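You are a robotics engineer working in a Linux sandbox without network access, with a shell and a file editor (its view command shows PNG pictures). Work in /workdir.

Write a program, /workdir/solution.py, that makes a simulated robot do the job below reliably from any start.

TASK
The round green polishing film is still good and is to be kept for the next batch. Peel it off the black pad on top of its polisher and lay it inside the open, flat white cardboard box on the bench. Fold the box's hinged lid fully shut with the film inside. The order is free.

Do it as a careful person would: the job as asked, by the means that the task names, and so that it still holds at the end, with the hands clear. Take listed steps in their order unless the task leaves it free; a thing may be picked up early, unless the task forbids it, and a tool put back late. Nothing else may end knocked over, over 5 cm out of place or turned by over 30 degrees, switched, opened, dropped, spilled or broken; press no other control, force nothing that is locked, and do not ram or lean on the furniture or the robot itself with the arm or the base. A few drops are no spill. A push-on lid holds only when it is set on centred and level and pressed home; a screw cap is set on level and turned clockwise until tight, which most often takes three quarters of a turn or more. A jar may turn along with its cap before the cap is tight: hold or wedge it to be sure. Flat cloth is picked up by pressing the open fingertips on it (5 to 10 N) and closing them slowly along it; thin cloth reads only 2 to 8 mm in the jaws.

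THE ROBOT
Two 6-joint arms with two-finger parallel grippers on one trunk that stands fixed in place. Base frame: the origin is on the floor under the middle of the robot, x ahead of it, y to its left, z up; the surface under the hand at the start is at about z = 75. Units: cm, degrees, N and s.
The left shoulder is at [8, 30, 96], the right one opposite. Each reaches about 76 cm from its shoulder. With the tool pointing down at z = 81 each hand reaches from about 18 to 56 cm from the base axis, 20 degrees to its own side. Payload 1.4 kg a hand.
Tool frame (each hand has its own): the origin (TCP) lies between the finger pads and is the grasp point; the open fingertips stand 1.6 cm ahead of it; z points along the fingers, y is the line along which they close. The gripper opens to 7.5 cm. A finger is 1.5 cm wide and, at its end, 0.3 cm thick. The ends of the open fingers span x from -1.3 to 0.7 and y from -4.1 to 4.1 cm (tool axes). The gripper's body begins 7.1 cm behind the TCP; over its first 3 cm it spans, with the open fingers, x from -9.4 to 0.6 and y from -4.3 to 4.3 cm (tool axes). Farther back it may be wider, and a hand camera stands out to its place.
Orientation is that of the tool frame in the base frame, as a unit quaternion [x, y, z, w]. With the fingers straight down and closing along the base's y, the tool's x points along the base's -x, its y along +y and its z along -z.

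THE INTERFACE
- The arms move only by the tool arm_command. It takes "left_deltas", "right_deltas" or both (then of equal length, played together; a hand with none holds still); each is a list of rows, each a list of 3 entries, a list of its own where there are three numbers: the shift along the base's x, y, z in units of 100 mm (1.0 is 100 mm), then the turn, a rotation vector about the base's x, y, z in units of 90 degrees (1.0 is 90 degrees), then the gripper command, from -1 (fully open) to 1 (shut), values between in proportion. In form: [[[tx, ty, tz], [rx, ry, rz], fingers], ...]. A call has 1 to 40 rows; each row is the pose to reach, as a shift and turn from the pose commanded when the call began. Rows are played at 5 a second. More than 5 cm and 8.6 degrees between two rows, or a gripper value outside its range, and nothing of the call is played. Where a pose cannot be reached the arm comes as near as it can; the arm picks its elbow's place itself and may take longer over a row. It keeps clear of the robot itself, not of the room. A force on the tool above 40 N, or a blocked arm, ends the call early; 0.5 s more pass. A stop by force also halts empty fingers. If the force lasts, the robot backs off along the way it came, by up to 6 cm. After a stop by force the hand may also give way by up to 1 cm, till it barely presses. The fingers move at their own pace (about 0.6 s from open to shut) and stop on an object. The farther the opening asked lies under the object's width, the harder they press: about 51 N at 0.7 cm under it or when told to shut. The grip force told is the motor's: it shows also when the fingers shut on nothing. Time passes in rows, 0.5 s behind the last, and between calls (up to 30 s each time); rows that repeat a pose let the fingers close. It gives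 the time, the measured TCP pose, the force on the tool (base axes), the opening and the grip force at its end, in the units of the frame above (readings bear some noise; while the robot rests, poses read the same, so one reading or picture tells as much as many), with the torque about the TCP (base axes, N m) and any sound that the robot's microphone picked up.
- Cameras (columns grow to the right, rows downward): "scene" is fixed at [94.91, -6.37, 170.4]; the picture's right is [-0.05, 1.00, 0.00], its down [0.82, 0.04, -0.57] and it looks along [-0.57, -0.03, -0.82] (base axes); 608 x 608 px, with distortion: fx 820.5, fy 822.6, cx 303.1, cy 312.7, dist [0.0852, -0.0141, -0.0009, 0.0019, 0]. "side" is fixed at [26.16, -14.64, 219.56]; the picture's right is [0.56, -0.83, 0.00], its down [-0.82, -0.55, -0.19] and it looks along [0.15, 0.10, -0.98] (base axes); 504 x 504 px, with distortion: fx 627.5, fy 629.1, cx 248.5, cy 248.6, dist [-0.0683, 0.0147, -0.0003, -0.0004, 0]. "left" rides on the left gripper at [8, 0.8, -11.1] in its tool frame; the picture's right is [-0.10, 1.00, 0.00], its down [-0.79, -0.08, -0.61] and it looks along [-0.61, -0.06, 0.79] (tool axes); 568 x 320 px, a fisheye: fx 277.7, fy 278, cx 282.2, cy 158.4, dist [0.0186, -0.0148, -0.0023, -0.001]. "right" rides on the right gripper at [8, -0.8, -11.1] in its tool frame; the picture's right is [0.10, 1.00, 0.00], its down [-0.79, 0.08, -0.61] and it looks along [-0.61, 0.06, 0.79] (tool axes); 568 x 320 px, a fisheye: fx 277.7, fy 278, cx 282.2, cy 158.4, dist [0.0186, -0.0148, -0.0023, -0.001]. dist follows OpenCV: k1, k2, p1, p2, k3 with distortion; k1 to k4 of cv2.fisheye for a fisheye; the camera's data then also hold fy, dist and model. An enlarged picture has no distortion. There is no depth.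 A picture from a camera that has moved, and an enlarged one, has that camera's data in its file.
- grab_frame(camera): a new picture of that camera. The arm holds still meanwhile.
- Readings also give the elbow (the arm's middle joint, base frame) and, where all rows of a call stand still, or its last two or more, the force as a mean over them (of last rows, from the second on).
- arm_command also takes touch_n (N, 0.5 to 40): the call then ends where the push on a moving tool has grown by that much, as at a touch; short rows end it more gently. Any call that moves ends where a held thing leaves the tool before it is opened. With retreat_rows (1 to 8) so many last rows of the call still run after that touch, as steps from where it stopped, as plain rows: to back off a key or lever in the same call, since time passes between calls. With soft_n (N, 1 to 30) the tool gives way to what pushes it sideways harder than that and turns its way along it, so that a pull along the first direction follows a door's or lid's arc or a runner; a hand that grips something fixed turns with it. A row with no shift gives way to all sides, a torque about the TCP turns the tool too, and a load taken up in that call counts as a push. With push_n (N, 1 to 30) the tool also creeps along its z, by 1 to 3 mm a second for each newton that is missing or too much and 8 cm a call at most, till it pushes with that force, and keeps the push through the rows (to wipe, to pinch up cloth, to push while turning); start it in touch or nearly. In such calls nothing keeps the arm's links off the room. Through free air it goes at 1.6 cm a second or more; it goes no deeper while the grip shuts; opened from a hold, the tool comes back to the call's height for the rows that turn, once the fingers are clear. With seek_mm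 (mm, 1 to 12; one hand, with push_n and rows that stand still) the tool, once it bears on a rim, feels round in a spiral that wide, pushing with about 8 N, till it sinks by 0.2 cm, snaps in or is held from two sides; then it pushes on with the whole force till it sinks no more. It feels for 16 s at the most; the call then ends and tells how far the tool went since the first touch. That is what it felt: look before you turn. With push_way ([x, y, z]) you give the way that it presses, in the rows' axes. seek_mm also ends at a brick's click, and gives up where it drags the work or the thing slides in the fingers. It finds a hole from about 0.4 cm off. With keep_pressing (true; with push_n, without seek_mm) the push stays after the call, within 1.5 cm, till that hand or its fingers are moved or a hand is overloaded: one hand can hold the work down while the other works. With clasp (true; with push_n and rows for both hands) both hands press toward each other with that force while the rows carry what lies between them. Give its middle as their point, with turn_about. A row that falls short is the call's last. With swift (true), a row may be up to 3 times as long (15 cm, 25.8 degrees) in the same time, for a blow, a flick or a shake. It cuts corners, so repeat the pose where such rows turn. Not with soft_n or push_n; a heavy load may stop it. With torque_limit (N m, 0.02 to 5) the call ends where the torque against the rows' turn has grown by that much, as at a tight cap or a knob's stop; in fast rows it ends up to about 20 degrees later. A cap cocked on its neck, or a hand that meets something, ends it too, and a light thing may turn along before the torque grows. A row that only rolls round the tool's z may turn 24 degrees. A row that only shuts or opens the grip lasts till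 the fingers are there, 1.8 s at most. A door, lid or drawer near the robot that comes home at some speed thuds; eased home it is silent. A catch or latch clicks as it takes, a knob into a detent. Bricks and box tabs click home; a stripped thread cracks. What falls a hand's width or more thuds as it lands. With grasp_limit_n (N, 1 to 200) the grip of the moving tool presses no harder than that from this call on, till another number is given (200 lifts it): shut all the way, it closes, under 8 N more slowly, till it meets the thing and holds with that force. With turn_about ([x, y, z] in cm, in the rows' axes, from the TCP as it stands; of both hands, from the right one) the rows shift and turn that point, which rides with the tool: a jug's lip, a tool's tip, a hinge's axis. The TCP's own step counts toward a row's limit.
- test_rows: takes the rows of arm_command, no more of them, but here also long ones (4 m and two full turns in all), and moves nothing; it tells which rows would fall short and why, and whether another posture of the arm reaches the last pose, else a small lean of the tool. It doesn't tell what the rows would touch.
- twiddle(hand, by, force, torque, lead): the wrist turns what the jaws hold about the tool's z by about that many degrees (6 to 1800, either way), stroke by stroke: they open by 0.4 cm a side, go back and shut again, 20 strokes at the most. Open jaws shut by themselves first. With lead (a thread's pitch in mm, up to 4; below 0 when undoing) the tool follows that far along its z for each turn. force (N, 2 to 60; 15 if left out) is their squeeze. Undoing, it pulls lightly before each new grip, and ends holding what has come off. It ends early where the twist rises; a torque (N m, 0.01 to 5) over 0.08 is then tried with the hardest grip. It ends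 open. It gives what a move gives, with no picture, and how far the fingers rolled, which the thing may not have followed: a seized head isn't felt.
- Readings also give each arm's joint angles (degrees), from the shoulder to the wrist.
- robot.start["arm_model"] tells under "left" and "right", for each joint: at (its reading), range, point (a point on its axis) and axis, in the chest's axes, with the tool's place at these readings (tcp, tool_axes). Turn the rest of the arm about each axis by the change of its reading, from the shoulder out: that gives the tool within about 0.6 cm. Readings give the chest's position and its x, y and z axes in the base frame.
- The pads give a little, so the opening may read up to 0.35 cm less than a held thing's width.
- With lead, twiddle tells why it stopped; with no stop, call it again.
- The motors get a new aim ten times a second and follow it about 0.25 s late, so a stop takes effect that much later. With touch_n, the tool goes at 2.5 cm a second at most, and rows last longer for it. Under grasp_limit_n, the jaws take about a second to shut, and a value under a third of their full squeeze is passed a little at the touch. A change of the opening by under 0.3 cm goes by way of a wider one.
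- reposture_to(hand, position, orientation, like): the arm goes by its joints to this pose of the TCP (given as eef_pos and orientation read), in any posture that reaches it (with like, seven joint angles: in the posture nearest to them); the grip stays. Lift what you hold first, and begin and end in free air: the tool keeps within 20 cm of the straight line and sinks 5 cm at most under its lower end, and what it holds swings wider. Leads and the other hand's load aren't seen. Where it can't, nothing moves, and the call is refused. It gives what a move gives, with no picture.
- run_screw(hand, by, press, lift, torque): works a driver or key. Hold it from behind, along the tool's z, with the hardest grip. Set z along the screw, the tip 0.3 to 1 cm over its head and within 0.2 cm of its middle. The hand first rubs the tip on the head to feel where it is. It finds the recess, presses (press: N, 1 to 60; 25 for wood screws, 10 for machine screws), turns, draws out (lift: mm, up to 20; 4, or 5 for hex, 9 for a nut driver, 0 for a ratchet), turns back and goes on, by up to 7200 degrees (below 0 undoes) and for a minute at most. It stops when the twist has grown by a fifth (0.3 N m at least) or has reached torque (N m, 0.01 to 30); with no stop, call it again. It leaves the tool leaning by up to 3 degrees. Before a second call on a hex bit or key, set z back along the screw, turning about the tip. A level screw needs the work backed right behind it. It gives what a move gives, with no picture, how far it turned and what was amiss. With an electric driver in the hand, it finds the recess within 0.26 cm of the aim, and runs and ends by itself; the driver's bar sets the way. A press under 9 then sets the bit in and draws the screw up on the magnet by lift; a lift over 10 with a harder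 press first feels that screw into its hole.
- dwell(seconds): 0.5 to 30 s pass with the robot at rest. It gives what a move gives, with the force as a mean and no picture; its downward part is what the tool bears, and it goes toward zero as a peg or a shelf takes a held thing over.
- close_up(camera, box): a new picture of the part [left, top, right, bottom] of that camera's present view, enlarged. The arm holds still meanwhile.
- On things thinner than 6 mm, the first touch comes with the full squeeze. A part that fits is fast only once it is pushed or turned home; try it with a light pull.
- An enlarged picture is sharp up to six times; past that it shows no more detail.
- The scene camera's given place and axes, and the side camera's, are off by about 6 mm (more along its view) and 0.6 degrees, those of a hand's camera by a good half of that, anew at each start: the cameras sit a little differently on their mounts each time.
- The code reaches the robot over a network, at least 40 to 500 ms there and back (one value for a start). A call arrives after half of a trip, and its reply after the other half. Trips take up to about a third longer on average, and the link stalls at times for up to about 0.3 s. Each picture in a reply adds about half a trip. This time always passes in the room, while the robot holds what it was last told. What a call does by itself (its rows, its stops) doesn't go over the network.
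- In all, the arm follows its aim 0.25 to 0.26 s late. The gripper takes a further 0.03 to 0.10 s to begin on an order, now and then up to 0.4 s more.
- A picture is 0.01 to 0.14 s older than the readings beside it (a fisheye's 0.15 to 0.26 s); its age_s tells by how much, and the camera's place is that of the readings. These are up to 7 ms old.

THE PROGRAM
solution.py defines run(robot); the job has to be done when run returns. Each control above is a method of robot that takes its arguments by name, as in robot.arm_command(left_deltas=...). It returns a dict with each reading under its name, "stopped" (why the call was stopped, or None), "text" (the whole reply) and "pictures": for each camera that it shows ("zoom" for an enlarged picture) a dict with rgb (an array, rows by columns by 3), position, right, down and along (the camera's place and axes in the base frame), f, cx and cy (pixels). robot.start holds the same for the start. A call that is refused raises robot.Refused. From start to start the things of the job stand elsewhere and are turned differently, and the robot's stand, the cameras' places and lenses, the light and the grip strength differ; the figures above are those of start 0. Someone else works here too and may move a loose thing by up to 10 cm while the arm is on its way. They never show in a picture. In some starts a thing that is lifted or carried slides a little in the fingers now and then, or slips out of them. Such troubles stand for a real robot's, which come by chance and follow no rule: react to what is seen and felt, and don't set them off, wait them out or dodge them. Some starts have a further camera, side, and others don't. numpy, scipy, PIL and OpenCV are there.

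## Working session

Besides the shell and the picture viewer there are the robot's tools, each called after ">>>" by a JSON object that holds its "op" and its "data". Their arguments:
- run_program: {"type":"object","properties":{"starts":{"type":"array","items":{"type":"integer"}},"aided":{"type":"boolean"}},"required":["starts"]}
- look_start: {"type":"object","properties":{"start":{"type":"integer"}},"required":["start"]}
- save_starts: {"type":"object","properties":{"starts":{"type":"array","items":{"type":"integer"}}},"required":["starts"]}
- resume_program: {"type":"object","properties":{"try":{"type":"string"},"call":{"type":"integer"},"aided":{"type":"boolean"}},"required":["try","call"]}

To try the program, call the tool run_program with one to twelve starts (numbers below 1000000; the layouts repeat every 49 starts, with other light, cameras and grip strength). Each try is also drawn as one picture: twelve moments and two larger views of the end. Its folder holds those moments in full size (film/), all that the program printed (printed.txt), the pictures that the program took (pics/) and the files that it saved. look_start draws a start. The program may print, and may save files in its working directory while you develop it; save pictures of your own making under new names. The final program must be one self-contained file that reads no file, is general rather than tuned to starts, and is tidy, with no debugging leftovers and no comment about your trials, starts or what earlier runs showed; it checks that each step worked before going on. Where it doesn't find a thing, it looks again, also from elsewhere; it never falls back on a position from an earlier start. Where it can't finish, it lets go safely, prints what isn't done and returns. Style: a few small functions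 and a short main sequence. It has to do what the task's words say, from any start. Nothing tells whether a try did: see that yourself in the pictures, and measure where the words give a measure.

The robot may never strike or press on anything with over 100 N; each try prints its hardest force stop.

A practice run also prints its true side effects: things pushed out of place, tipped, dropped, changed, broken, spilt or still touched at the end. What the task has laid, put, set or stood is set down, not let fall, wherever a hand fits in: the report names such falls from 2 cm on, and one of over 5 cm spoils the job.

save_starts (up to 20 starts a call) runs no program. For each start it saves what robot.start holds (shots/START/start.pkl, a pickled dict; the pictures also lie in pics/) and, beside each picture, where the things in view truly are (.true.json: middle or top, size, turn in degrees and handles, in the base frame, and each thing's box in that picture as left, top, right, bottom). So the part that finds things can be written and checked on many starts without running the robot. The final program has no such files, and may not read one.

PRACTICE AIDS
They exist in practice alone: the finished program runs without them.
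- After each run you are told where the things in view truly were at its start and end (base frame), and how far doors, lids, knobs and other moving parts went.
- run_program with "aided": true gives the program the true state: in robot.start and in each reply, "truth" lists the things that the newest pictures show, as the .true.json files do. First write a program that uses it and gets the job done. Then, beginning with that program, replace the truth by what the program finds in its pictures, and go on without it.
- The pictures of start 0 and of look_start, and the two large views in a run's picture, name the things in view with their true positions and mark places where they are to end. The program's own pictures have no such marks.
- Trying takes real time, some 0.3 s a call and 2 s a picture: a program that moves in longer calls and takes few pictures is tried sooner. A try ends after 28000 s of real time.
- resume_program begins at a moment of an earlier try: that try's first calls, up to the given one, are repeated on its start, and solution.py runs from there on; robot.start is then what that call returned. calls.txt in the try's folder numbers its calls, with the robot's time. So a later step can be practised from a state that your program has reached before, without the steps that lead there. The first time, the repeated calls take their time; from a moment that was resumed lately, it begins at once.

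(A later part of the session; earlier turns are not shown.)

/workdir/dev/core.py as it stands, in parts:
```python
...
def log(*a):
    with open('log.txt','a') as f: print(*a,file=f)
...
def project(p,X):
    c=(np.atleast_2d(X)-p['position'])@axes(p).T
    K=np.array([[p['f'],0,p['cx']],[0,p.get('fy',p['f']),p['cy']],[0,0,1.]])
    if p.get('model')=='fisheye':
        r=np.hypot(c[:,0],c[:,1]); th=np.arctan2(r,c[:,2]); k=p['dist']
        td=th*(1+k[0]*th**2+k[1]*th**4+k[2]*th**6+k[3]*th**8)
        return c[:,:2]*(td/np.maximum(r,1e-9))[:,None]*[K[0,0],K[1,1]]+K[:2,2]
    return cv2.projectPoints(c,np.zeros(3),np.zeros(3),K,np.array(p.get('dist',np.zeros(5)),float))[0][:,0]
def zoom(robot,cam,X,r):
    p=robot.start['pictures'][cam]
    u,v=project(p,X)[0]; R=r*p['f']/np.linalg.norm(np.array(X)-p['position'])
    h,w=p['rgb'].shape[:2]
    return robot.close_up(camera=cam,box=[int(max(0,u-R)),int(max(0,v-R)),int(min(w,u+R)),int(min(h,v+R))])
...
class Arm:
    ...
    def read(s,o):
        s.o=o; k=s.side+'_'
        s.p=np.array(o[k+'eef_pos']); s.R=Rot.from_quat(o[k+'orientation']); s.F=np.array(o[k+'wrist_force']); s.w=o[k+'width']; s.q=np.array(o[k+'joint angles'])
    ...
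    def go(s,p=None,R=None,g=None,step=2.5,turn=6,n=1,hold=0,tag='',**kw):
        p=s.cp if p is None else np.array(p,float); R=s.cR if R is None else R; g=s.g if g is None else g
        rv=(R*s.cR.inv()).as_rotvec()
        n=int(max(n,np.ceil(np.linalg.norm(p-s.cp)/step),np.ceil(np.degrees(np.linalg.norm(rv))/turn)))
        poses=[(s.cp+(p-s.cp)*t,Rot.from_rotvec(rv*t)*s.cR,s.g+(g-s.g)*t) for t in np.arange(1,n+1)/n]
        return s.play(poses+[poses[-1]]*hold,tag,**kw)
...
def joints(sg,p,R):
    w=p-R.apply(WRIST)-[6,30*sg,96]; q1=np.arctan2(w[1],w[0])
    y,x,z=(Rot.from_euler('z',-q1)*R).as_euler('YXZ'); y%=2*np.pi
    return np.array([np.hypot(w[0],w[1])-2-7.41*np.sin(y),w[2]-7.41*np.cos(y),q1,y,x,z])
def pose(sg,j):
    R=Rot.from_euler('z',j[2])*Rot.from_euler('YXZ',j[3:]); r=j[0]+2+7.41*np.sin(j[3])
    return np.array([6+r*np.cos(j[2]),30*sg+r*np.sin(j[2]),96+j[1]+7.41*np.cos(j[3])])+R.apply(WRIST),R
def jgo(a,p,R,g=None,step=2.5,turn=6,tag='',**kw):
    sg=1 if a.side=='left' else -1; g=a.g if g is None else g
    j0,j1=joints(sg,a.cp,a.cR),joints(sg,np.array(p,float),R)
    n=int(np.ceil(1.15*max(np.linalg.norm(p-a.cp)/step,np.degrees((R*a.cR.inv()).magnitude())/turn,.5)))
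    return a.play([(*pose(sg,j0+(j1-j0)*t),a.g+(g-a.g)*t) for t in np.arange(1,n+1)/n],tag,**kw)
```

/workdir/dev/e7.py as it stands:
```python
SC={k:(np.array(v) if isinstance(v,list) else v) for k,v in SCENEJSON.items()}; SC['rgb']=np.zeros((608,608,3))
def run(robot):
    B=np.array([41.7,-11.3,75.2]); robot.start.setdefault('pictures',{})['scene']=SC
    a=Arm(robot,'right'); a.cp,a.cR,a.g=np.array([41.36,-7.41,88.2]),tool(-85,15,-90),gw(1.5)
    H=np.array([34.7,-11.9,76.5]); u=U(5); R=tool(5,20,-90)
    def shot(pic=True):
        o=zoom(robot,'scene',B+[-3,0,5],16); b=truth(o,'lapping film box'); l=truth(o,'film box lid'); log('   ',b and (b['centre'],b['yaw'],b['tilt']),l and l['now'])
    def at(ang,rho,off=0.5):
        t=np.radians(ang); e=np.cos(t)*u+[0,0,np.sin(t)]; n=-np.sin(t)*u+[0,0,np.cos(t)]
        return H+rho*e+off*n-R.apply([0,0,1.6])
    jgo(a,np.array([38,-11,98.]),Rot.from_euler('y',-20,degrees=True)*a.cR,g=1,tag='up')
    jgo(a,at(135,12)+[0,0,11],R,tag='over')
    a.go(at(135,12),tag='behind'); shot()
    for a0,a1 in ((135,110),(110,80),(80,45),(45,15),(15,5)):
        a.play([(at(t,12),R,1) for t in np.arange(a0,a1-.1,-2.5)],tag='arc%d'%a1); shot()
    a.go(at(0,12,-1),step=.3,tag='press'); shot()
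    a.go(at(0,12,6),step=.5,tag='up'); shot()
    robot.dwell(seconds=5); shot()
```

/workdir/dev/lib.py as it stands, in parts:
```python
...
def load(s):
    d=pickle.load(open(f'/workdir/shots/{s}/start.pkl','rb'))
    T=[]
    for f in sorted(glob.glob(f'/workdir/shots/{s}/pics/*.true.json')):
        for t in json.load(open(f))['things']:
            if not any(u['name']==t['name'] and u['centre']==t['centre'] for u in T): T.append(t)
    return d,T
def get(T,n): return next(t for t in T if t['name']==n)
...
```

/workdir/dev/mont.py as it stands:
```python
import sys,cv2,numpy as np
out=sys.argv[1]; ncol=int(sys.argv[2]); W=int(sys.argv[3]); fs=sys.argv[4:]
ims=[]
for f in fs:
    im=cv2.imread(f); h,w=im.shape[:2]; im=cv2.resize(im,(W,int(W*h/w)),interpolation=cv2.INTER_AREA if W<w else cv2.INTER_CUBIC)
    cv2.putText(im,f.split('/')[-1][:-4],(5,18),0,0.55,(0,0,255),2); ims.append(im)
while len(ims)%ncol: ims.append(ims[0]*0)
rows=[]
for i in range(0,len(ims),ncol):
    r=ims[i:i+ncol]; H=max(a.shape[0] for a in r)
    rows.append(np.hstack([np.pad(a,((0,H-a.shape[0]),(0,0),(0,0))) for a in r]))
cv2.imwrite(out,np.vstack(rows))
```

```bash
cd /workdir; r=runs/011_start2; cut -c1-250 $r/log.txt; z=($r/pics/*zoom.png); python3 dev/mont.py dev/m.png 4 360 ${z[@]:0:8}
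```

```text
up t 59.7 cmd [ 38. -11.  98.] p [ 37.95 -10.96  97.65] dR [-0.15  0.76 -0.01] w 0.0  
over t 63.9 cmd [ 25.35 -12.72  97.14] p [ 25.49 -12.8   97.2 ] dR [-0.17 -0.31 -0.67] w 0.0  
behind t 65.5 cmd [ 25.35 -12.72  86.14] p [ 25.44 -12.56  86.57] dR [ 0.2  -0.37 -0.44] w 0.0  
    ([46.0, -11.3, 75.7], 94.0, 0) 121.4
arc110 t 68.4 cmd [ 29.6  -12.35  89.11] p [ 29.55 -12.39  89.15] dR [ 0.09 -0.29 -0.3 ] w 0.0  
    ([46.0, -11.3, 75.7], 94.0, 0) 121.3
arc80 t 71.8 cmd [ 35.74 -11.81  89.91] p [ 35.63 -12.    90.07] dR [-0.15 -0.22 -0.34] w 0.0  
    ([46.0, -11.3, 75.7], 94.0, 0) 101.8
arc45 t 75.5 cmd [ 42.26 -11.24  86.84] p [ 41.95 -11.52  86.94] dR [-0.31  0.1  -0.45] w 0.0  
    ([46.0, -11.3, 75.7], 94.0, 0) 67.4
arc15 t 78.8 cmd [ 45.57 -10.95  81.59] p [ 45.36 -11.07  81.8 ] dR [-0.26  0.02 -0.27] w 0.0  
    ([46.0, -11.3, 75.7], 94.0, 0) 27.0
arc5 t 80.6 cmd [ 46.02 -10.91  79.55] p [ 45.79 -10.99  79.8 ] dR [-0.31  0.1  -0.45] w 0.0  
    ([46.0, -11.3, 75.7], 94.0, 0) 11.7
press t 83.1 cmd [ 46.11 -10.9   77.  ] p [ 46.27 -10.74  78.26] dR [ 0.12 -0.63 -0.37] w 0.0  ['heard: thud']
    ([46.0, -11.3, 75.7], 94.0, 0) -0.0
up t 86.7 cmd [ 46.11 -10.9   84.  ] p [ 45.9  -11.19  83.32] dR [-0.69  0.75 -0.34] w 0.0  
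    ([46.0, -11.3, 75.7], 94.0, 0) -0.0
    ([46.0, -11.3, 75.7], 94.0, 0) -0.0
```

View /workdir/dev/m.png

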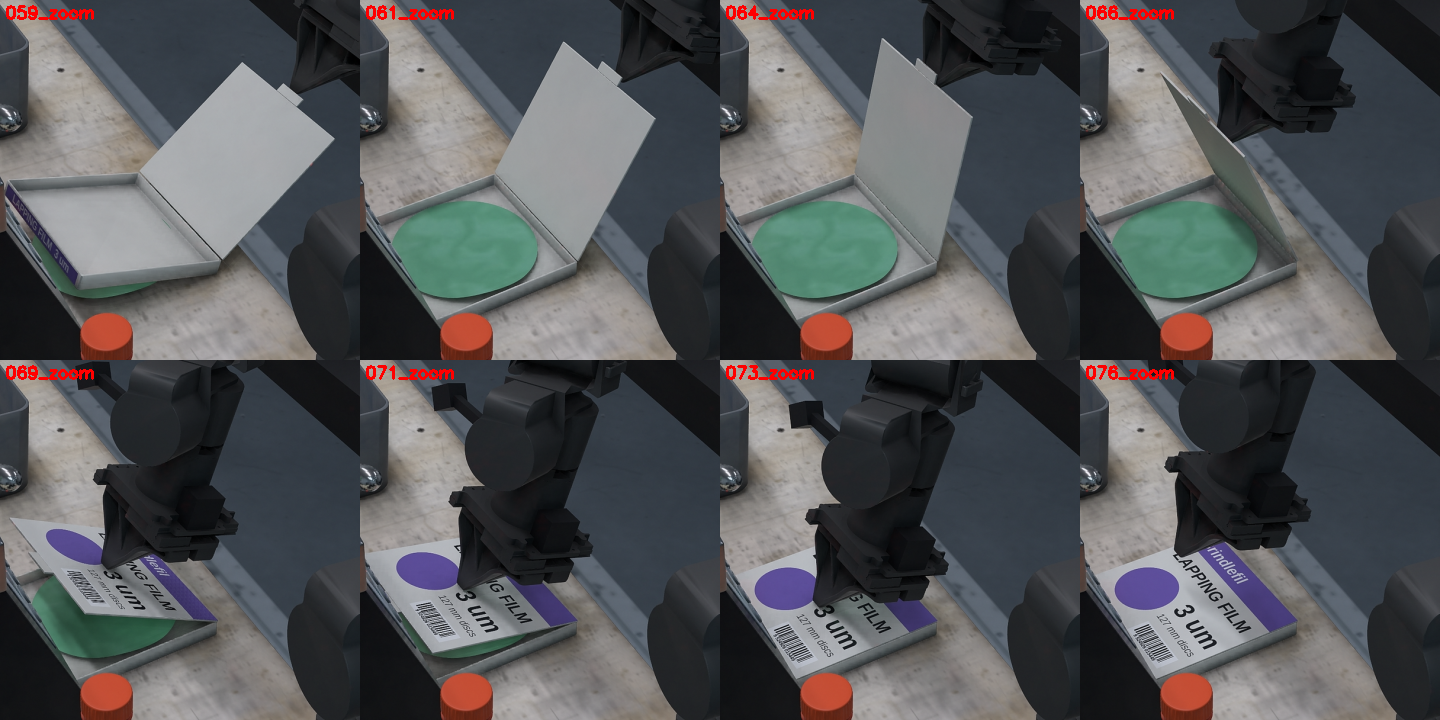

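```bash
cd /workdir/dev; python3 - <<'E'
s=open('e7.py').read()
s=s.replace("jgo(a,at(135,12)+[0,0,11],R,tag='over')","jgo(a,at(135,12)+[0,0,11]-3*u,R,tag='over')").replace("a.go(at(135,12),tag='behind'); shot()","a.go(at(135,12)-3*u,tag='behind'); a.go(at(135,12),step=.6); shot()")
s=s.replace("a.go(at(0,12,-1),step=.3,tag='press'); shot()","a.go(at(0,12,-.6),step=.15,tag='press'); shot()")
open('e7.py','w').write(s)
E
(cat core.py vis.py; echo "SCENEJSON=$(cat ../runs/008_start2/pics/000_scene.json)"; cat e7.py) > ../solution.py
```

```text
(no output)
```

>>> {"op": "resume_program", "data": {"try": "runs/009_start2", "call": 42, "aided": true}}

```text
start 2: the program ran to its end; ended at 95 s after 21 calls; force stops 0; side effects: none; picture: runs/012_start2/film.png
truly, at the start (base frame, cm): polishing film middle [71.8, -6.9, 101.9]; lapping film box middle [41.7, -11.3, 75.7], turned 95.0 degrees; film box lid middle [30.7, -12.3, 82.3], turned to 125.0 degrees (shut 0.0, open 125.0); waste water tub middle [51.0, -38.5, 80.0], turned -90.0 degrees; mains switch middle [53.4, 33.4, 78.5], turned to 12.0 degrees (shut -12.0, open 12.0); short-tailed cable coil middle [37.4, 42.3, 76.1], turned -90.0 degrees; mains switch middle [53.9, -15.2, 78.5], turned to 12.0 degrees (shut -12.0, open 12.0); mode key middle [55.4, 47.4, 87.0], slid to -0.0 (shut 0.0, open 0.1); start key middle [55.9, -12.5, 87.0], slid to -0.0 (shut 0.0, open 0.1); masking tape roll middle [59.4, 22.3, 76.0], turned -60.0 degrees; bottle cap middle [56.3, 11.7, 90.2], turned -70.0 degrees; front right clamp lever middle [59.7, 32.4, 104.3], turned to 112.0 degrees (shut 0.0, open 115.0); water bottle middle [56.3, 11.7, 82.8], turned -70.0 degrees; clear key middle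 [55.9, -10.3, 87.0], slid to -0.0 (shut 0.0, open 0.1); cable tail middle [52.1, 50.4, 77.2]; jog key middle [56.0, -8.0, 87.0], slid to -0.0 (shut 0.0, open 0.1)
truly, at the end (base frame, cm): polishing film middle [41.6, -11.7, 75.4]; lapping film box middle [41.7, -11.3, 75.7], turned 95.0 degrees; film box lid middle [41.8, -11.3, 76.5], turned to -0.0 degrees (shut 0.0, open 125.0); mains switch middle [53.9, -15.2, 78.5], turned to 12.0 degrees (shut -12.0, open 12.0); start key middle [55.9, -12.5, 87.0], slid to -0.0 (shut 0.0, open 0.1); clear key middle [55.9, -10.3, 87.0], slid to -0.0 (shut 0.0, open 0.1); jog key middle [56.0, -8.0, 87.0], slid to -0.0 (shut 0.0, open 0.1); down key middle [56.0, -5.8, 87.0], slid to -0.0 (shut 0.0, open 0.1); up key middle [56.0, -3.5, 87.0], slid to -0.0 (shut 0.0, open 0.1); mode key middle [56.1, -1.3, 87.0], slid to -0.0 (shut 0.0, open 0.1); start key middle [55.4, 36.2, 87.0], slid to -0.0 (shut 0.0, open 0.1); mains switch middle [53.4, 33.4, 78.5], turned to 12.0 degrees (shut -12.0, open 12.0); short-tailed cable coil middle [37.4, 42.3, 76.1], turned -90.0 degrees; mode key middle [55.4, 47.4, 87.0], slid to -0.0 (shut 0.0, open 0.1); second fibre polisher middle [68.6, -7.2, 91.2], turned -91.0 degrees; masking tape roll middle [59.4, 22.3, 76.0], turned -60.0 degrees
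truly, parts that move: film box lid turns from 0 (shut) to 125 (open) degrees: 125 at the start, -0 to 125 on the way, -0 at the end; mains switch turns from -12 (shut) to 12 (open) degrees: 12 at the start, 12 to 12 on the way, 12 at the end; mains switch turns from -12 (shut) to 12 (open) degrees: 12 at the start, 12 to 12 on the way, 12 at the end; mode key slides from 0 (shut) to 1 (open) mm: -0 at the start, -0 to -0 on the way, -0 at the end; start key slides from 0 (shut) to 1 (open) mm: -0 at the start, -0 to -0 on the way, -0 at the end; front right clamp lever turns from 0 (shut) to 115 (open) degrees: 112 at the start, 112 to 112 on the way, 112 at the end; clear key slides from 0 (shut) to 1 (open) mm: -0 at the start, -0 to -0 on the way, -0 at the end; jog key slides from 0 (shut) to 1 (open) mm: -0 at the start, -0 to -0 on the way, -0 at the end
```

```bash
cd /workdir; r=runs/012_start2; cut -c1-250 $r/log.txt
```

```text
up t 59.6 cmd [ 38. -11.  98.] p [ 37.97 -11.    97.68] dR [-0.13  0.89 -0.03] w 0.0  
over t 63.8 cmd [ 22.36 -12.98  97.14] p [ 22.53 -13.06  97.19] dR [-0.47 -0.24 -0.39] w 0.0  
behind t 65.4 cmd [ 22.36 -12.98  86.14] p [ 22.51 -12.69  86.52] dR [ 0.41 -0.77 -0.16] w 0.0  
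 t 67.0 cmd [ 25.35 -12.72  86.14] p [ 25.2  -12.95  86.09] dR [-0.53 -0.24 -0.07] w 0.0  
    ([41.7, -11.3, 75.7], 95.0, 0) 125.0
arc110 t 69.9 cmd [ 29.6  -12.35  89.11] p [ 29.54 -12.39  89.19] dR [-0.03 -0.39 -0.07] w 0.0  
    ([41.7, -11.3, 75.7], 95.0, 0) 108.8
arc80 t 73.2 cmd [ 35.74 -11.81  89.91] p [ 35.5  -11.94  89.97] dR [-0.13 -0.3  -0.  ] w 0.0  
    ([41.7, -11.3, 75.7], 95.0, 0) 82.6
arc45 t 77.0 cmd [ 42.26 -11.24  86.84] p [ 41.88 -11.42  86.92] dR [-0.45  0.02 -0.14] w 0.0  
    ([41.7, -11.3, 75.7], 95.0, 0) 47.9
arc15 t 80.3 cmd [ 45.57 -10.95  81.59] p [ 45.31 -11.13  81.88] dR [-0.45 -0.16 -0.06] w 0.0  
    ([41.7, -11.3, 75.7], 95.0, 0) 17.9
arc5 t 82.0 cmd [ 46.02 -10.91  79.55] p [ 45.87 -10.99  79.9 ] dR [-0.26 -0.31 -0.19] w 0.0  
    ([41.7, -11.3, 75.7], 95.0, 0) 7.8
press t 85.8 cmd [ 46.11 -10.9   77.4 ] p [ 46.13 -10.91  78.24] dR [-0.19 -0.4  -0.1 ] w 0.0  ['heard: thud']
    ([41.7, -11.3, 75.7], 95.0, 0) -0.0
up t 89.3 cmd [ 46.11 -10.9   84.  ] p [ 45.81 -11.19  83.21] dR [-0.81  0.65 -0.12] w 0.0  
    ([41.7, -11.3, 75.7], 95.0, 0) -0.0
    ([41.7, -11.3, 75.7], 95.0, 0) -0.0
```

```bash
cd /workdir/dev
cat > t11.py <<'E'
from lib import *
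V=[]
for s in range(49):
    d,T=load(s); c=np.array(get(T,'polishing film')['centre'])
    for cam in ('scene','side'):
        p=d['pictures'][cam]; a=np.linspace(0,6.28,40); X=c+np.vstack([np.c_[r*np.cos(a),r*np.sin(a),0*a] for r in (1,2.5,4)])
        uv=np.int32(project(p,X)); h,w=p['rgb'].shape[:2]; k=(uv>=0).all(1)&(uv<[w,h]).all(1)
        if k.sum()<10: print(s,cam,'out of view'); continue
        col=np.median(p['rgb'][uv[k,1],uv[k,0]],0); V.append((s,cam,k.mean(),*col))
        if k.mean()<1: print(s,cam,'part',k.mean())
A=np.array([v[3:] for v in V],float); lr=np.log(A[:,1]/A[:,0]); lb=np.log(A[:,1]/A[:,2])
print(np.percentile(lr,[0,5,50,95,100]),np.percentile(lb,[0,5,50,95,100]),np.percentile(A[:,1],[0,5,50,95,100]))
for i in list(np.argsort(lr)[:4])+list(np.argsort(lb)[:4]): print(V[i][:2],A[i])
ims=[]
for s in (0,1,2,3,4,5,6,9,10,16,19,21,22,24,34,37,41,46):
    d,T=load(s); c=np.array(get(T,'polishing film')['centre']); p=d['pictures']['scene']
    g=np.arange(-20,20,.15); X,Y=np.meshgrid(g,g); uv=project(p,c+np.c_[-Y.ravel(),-X.ravel(),0*X.ravel()-3.4]).reshape(*X.shape,2).astype(np.float32)
    im=cv2.remap(p['rgb'][:,:,::-1].copy(),uv[...,0],uv[...,1],cv2.INTER_LINEAR); cv2.putText(im,str(s),(3,15),0,0.5,(0,0,255),2); ims.append(im)
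cv2.imwrite('m.png',np.vstack([np.hstack(ims[i:i+6]) for i in range(0,18,6)]))
E
python3 t11.py
```

```text
[0.15137675 0.20320006 0.41968187 0.48368908 0.51082562] [0.00392928 0.04141169 0.15285601 0.21649597 0.2845125 ] [165.   180.   211.   250.15 255.  ]
(34, 'scene') [180.5 210.  158. ]
(23, 'scene') [213. 255. 254.]
(29, 'scene') [210. 255. 254.]
(42, 'scene') [199.5 243.  241. ]
(29, 'scene') [210. 255. 254.]
(23, 'scene') [213. 255. 254.]
(42, 'scene') [199.5 243.  241. ]
(9, 'scene') [183. 255. 250.]
```

View /workdir/dev/m.png

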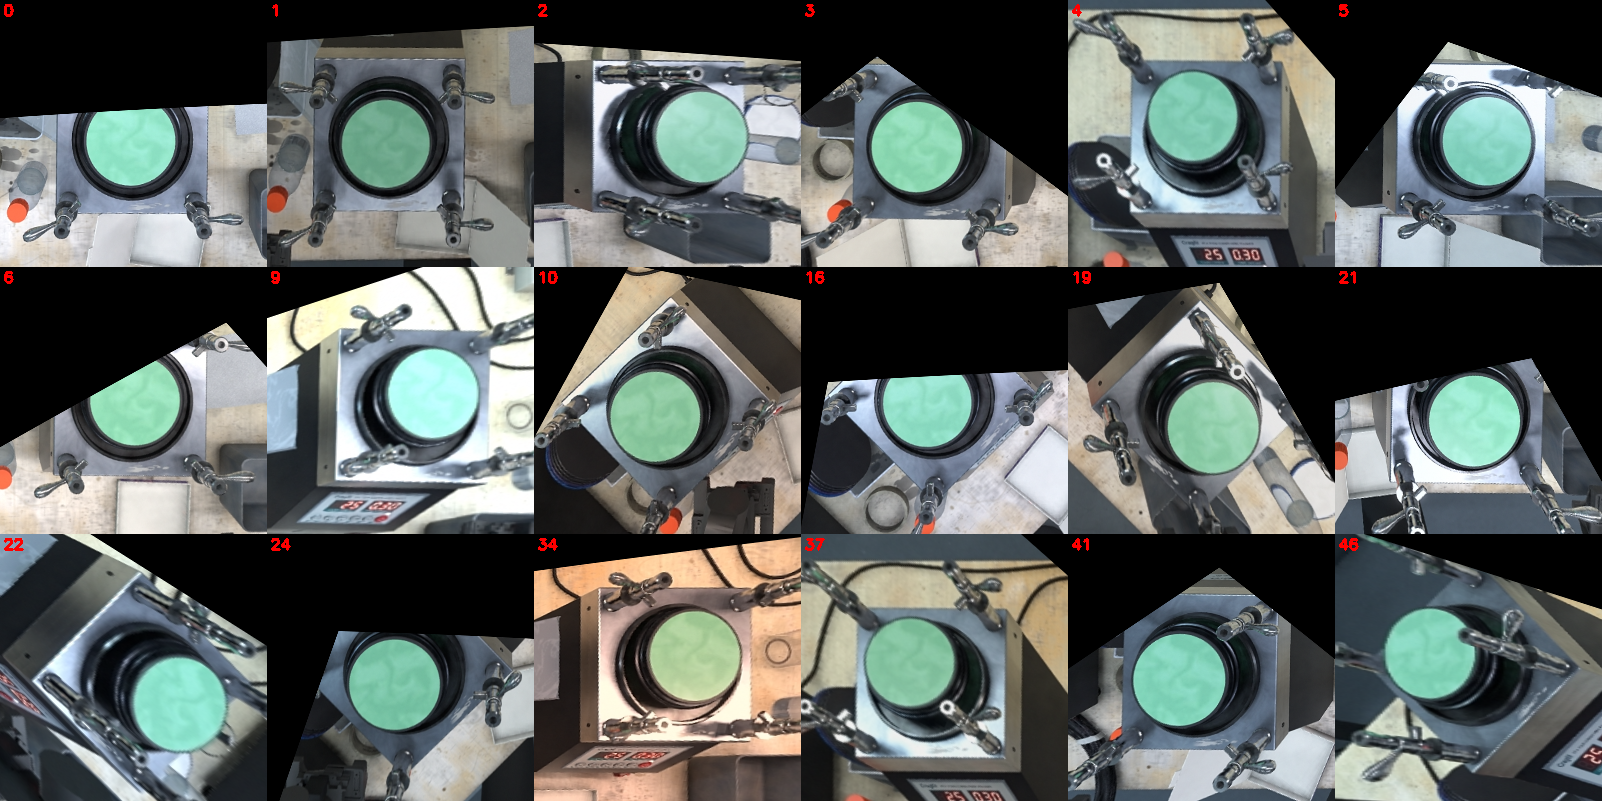

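```bash
cd /workdir; ls; ls dev runs; cat dev/core.py dev/vis.py
```

```text
dev
pics
runs
shots
solution.py
start0
dev:
core.py
e1.py
e2.py
e3.py
e4.py
e5.py
e6.py
e7.py
kin.py
layouts.pkl
lib.py
m.png
m1.png
m2.png
mont.py
montage.py
plan.py
summary.py
t1.py
t10.py
t11.py
t2.py
t3.py
t4.py
t5.py
t6.py
t7.py
t8.py
t9.py
vis.py

runs:
004_start2
005_start2
006_start2
007_start2
008_start2
009_start2
010_start2
011_start2
012_start2
import numpy as np, cv2
from scipy.spatial.transform import Rotation as Rot
np.set_printoptions(precision=2,suppress=True,linewidth=200)
def log(*a):
    with open('log.txt','a') as f: print(*a,file=f)
def tool(yaw,tilt,roll=0):
    return (Rot.from_euler('z',yaw,degrees=True)*Rot.from_euler('y',180-tilt,degrees=True)*Rot.from_euler('z',roll,degrees=True))
def axes(p): return np.array([p['right'],p['down'],p['along']])
def project(p,X):
    c=(np.atleast_2d(X)-p['position'])@axes(p).T
    K=np.array([[p['f'],0,p['cx']],[0,p.get('fy',p['f']),p['cy']],[0,0,1.]])
    if p.get('model')=='fisheye':
        r=np.hypot(c[:,0],c[:,1]); th=np.arctan2(r,c[:,2]); k=p['dist']
        td=th*(1+k[0]*th**2+k[1]*th**4+k[2]*th**6+k[3]*th**8)
        return c[:,:2]*(td/np.maximum(r,1e-9))[:,None]*[K[0,0],K[1,1]]+K[:2,2]
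    return cv2.projectPoints(c,np.zeros(3),np.zeros(3),K,np.array(p.get('dist',np.zeros(5)),float))[0][:,0]
def zoom(robot,cam,X,r):
    p=robot.start['pictures'][cam]
    u,v=project(p,X)[0]; R=r*p['f']/np.linalg.norm(np.array(X)-p['position'])
    h,w=p['rgb'].shape[:2]
    return robot.close_up(camera=cam,box=[int(max(0,u-R)),int(max(0,v-R)),int(min(w,u+R)),int(min(h,v+R))])
def truth(o,name):
    return next((t for t in o.get('truth',[]) if t['name']==name),None)
class Arm:
    def __init__(s,robot,side):
        s.robot,s.side=robot,side; s.read(robot.start); s.cp,s.cR=s.p.copy(),s.R; s.g=s.w/3.75*-1+1; s.g=float(np.clip(s.g,-1,1))
    def read(s,o):
        s.o=o; k=s.side+'_'
        s.p=np.array(o[k+'eef_pos']); s.R=Rot.from_quat(o[k+'orientation']); s.F=np.array(o[k+'wrist_force']); s.w=o[k+'width']; s.q=np.array(o[k+'joint angles'])
    def play(s,poses,tag='',**kw):
        for i in range(0,len(poses),40):
            ch=poses[i:i+40]
            rows=[[((p-s.cp)/10).tolist(),((R*s.cR.inv()).as_rotvec()/(np.pi/2)).tolist(),float(g)] for p,R,g in ch]
            o=s.robot.arm_command(**{s.side+'_deltas':rows},**kw); s.read(o)
            s.cp,s.cR,s.g=ch[-1]
            log(tag,'t',o['t'],'cmd',s.cp,'p',s.p,'dR',(s.R*s.cR.inv()).as_rotvec(degrees=True),'w',s.w,'STOP '+str(o['stopped']) if o['stopped'] else '',[l for l in o['text'].split('\n') if not l.startswith(('left_','right_','t:','chest','right joints','left joints','stopped'))] or '')
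            if 'out of reach' in o['text']: s.cp,s.cR=s.p.copy(),s.R
            if o['stopped']: s.cp,s.cR=s.p.copy(),s.R; break
        return o
    def go(s,p=None,R=None,g=None,step=2.5,turn=6,n=1,hold=0,tag='',**kw):
        p=s.cp if p is None else np.array(p,float); R=s.cR if R is None else R; g=s.g if g is None else g
        rv=(R*s.cR.inv()).as_rotvec()
        n=int(max(n,np.ceil(np.linalg.norm(p-s.cp)/step),np.ceil(np.degrees(np.linalg.norm(rv))/turn)))
        poses=[(s.cp+(p-s.cp)*t,Rot.from_rotvec(rv*t)*s.cR,s.g+(g-s.g)*t) for t in np.arange(1,n+1)/n]
        return s.play(poses+[poses[-1]]*hold,tag,**kw)
def gw(w): return 1-w/3.75
def settle(a,p,R,n=2,tag='settle',**kw):
    a.go(p,R,tag=tag,**kw)
    for i in range(n):
        e=p-a.p; er=R*a.R.inv()
        if np.linalg.norm(e)<0.12: break
        a.go(a.cp+e,er*a.cR,tag=tag+'+')
def U(y): return np.array([np.cos(np.radians(y)),np.sin(np.radians(y)),0])
def tf(o):
    t=truth(o,'polishing film'); return t and (t['centre'],t['corners'])
WRIST=np.array([4.42,0,16.6])
def joints(sg,p,R):
    w=p-R.apply(WRIST)-[6,30*sg,96]; q1=np.arctan2(w[1],w[0])
    y,x,z=(Rot.from_euler('z',-q1)*R).as_euler('YXZ'); y%=2*np.pi
    return np.array([np.hypot(w[0],w[1])-2-7.41*np.sin(y),w[2]-7.41*np.cos(y),q1,y,x,z])
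def pose(sg,j):
    R=Rot.from_euler('z',j[2])*Rot.from_euler('YXZ',j[3:]); r=j[0]+2+7.41*np.sin(j[3])
    return np.array([6+r*np.cos(j[2]),30*sg+r*np.sin(j[2]),96+j[1]+7.41*np.cos(j[3])])+R.apply(WRIST),R
def jgo(a,p,R,g=None,step=2.5,turn=6,tag='',**kw):
    sg=1 if a.side=='left' else -1; g=a.g if g is None else g
    j0,j1=joints(sg,a.cp,a.cR),joints(sg,np.array(p,float),R)
    n=int(np.ceil(1.15*max(np.linalg.norm(p-a.cp)/step,np.degrees((R*a.cR.inv()).magnitude())/turn,.5)))
    return a.play([(*pose(sg,j0+(j1-j0)*t),a.g+(g-a.g)*t) for t in np.arange(1,n+1)/n],tag,**kw)
from scipy.optimize import least_squares
def rays(p,uv):
    uv=np.atleast_2d(uv).astype(float)
    K=np.array([[p['f'],0,p['cx']],[0,p.get('fy',p['f']),p['cy']],[0,0,1.]])
    if p.get('model')=='fisheye': n=cv2.fisheye.undistortPoints(uv[:,None],K,np.array(p['dist'],float))[:,0]
    else: n=cv2.undistortPoints(uv[:,None],K,np.array(p.get('dist',np.zeros(5)),float))[:,0]
    d=np.c_[n,np.ones(len(n))]@axes(p)
    return d/np.linalg.norm(d,axis=1)[:,None]
def green(p):
    f=cv2.GaussianBlur(p['rgb'].astype(np.float32),(0,0),0.7)
    return (f[...,1]-np.maximum(f[...,0],f[...,2])>12)&(f[...,1]-f[...,0]>25)&(f[...,1]>90)&(f[...,2]>0.55*f[...,1])
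def film_fit(p,guess):
    m=green(p).astype(np.uint8)
    cn=max(cv2.findContours(m,cv2.RETR_EXTERNAL,cv2.CHAIN_APPROX_NONE)[0],key=cv2.contourArea)[:,0]
    d=rays(p,cn); o=p['position']; a=np.linspace(0,2*np.pi,361)
    from scipy.spatial import cKDTree
    def ring(x):
        return x[:3]+Rot.from_rotvec([x[3],x[4],0]).apply(6.35*np.c_[np.cos(a),np.sin(a),0*a])
    def res(x):
        uv=project(p,ring(x)); i=cKDTree(uv[:-1]).query(cn)[1]; t=uv[i+1]-uv[i]; t/=np.linalg.norm(t,axis=1)[:,None]
        e=cn-uv[i]
        return np.r_[e[:,0]*t[:,1]-e[:,1]*t[:,0],x[3:]*3]
    x=np.r_[guess,0,0]
    for sc in (10,1): r=least_squares(res,x,loss='cauchy',f_scale=sc); x=r.x
    return x[:3],np.degrees(x[3:]),np.median(abs(r.fun))
```

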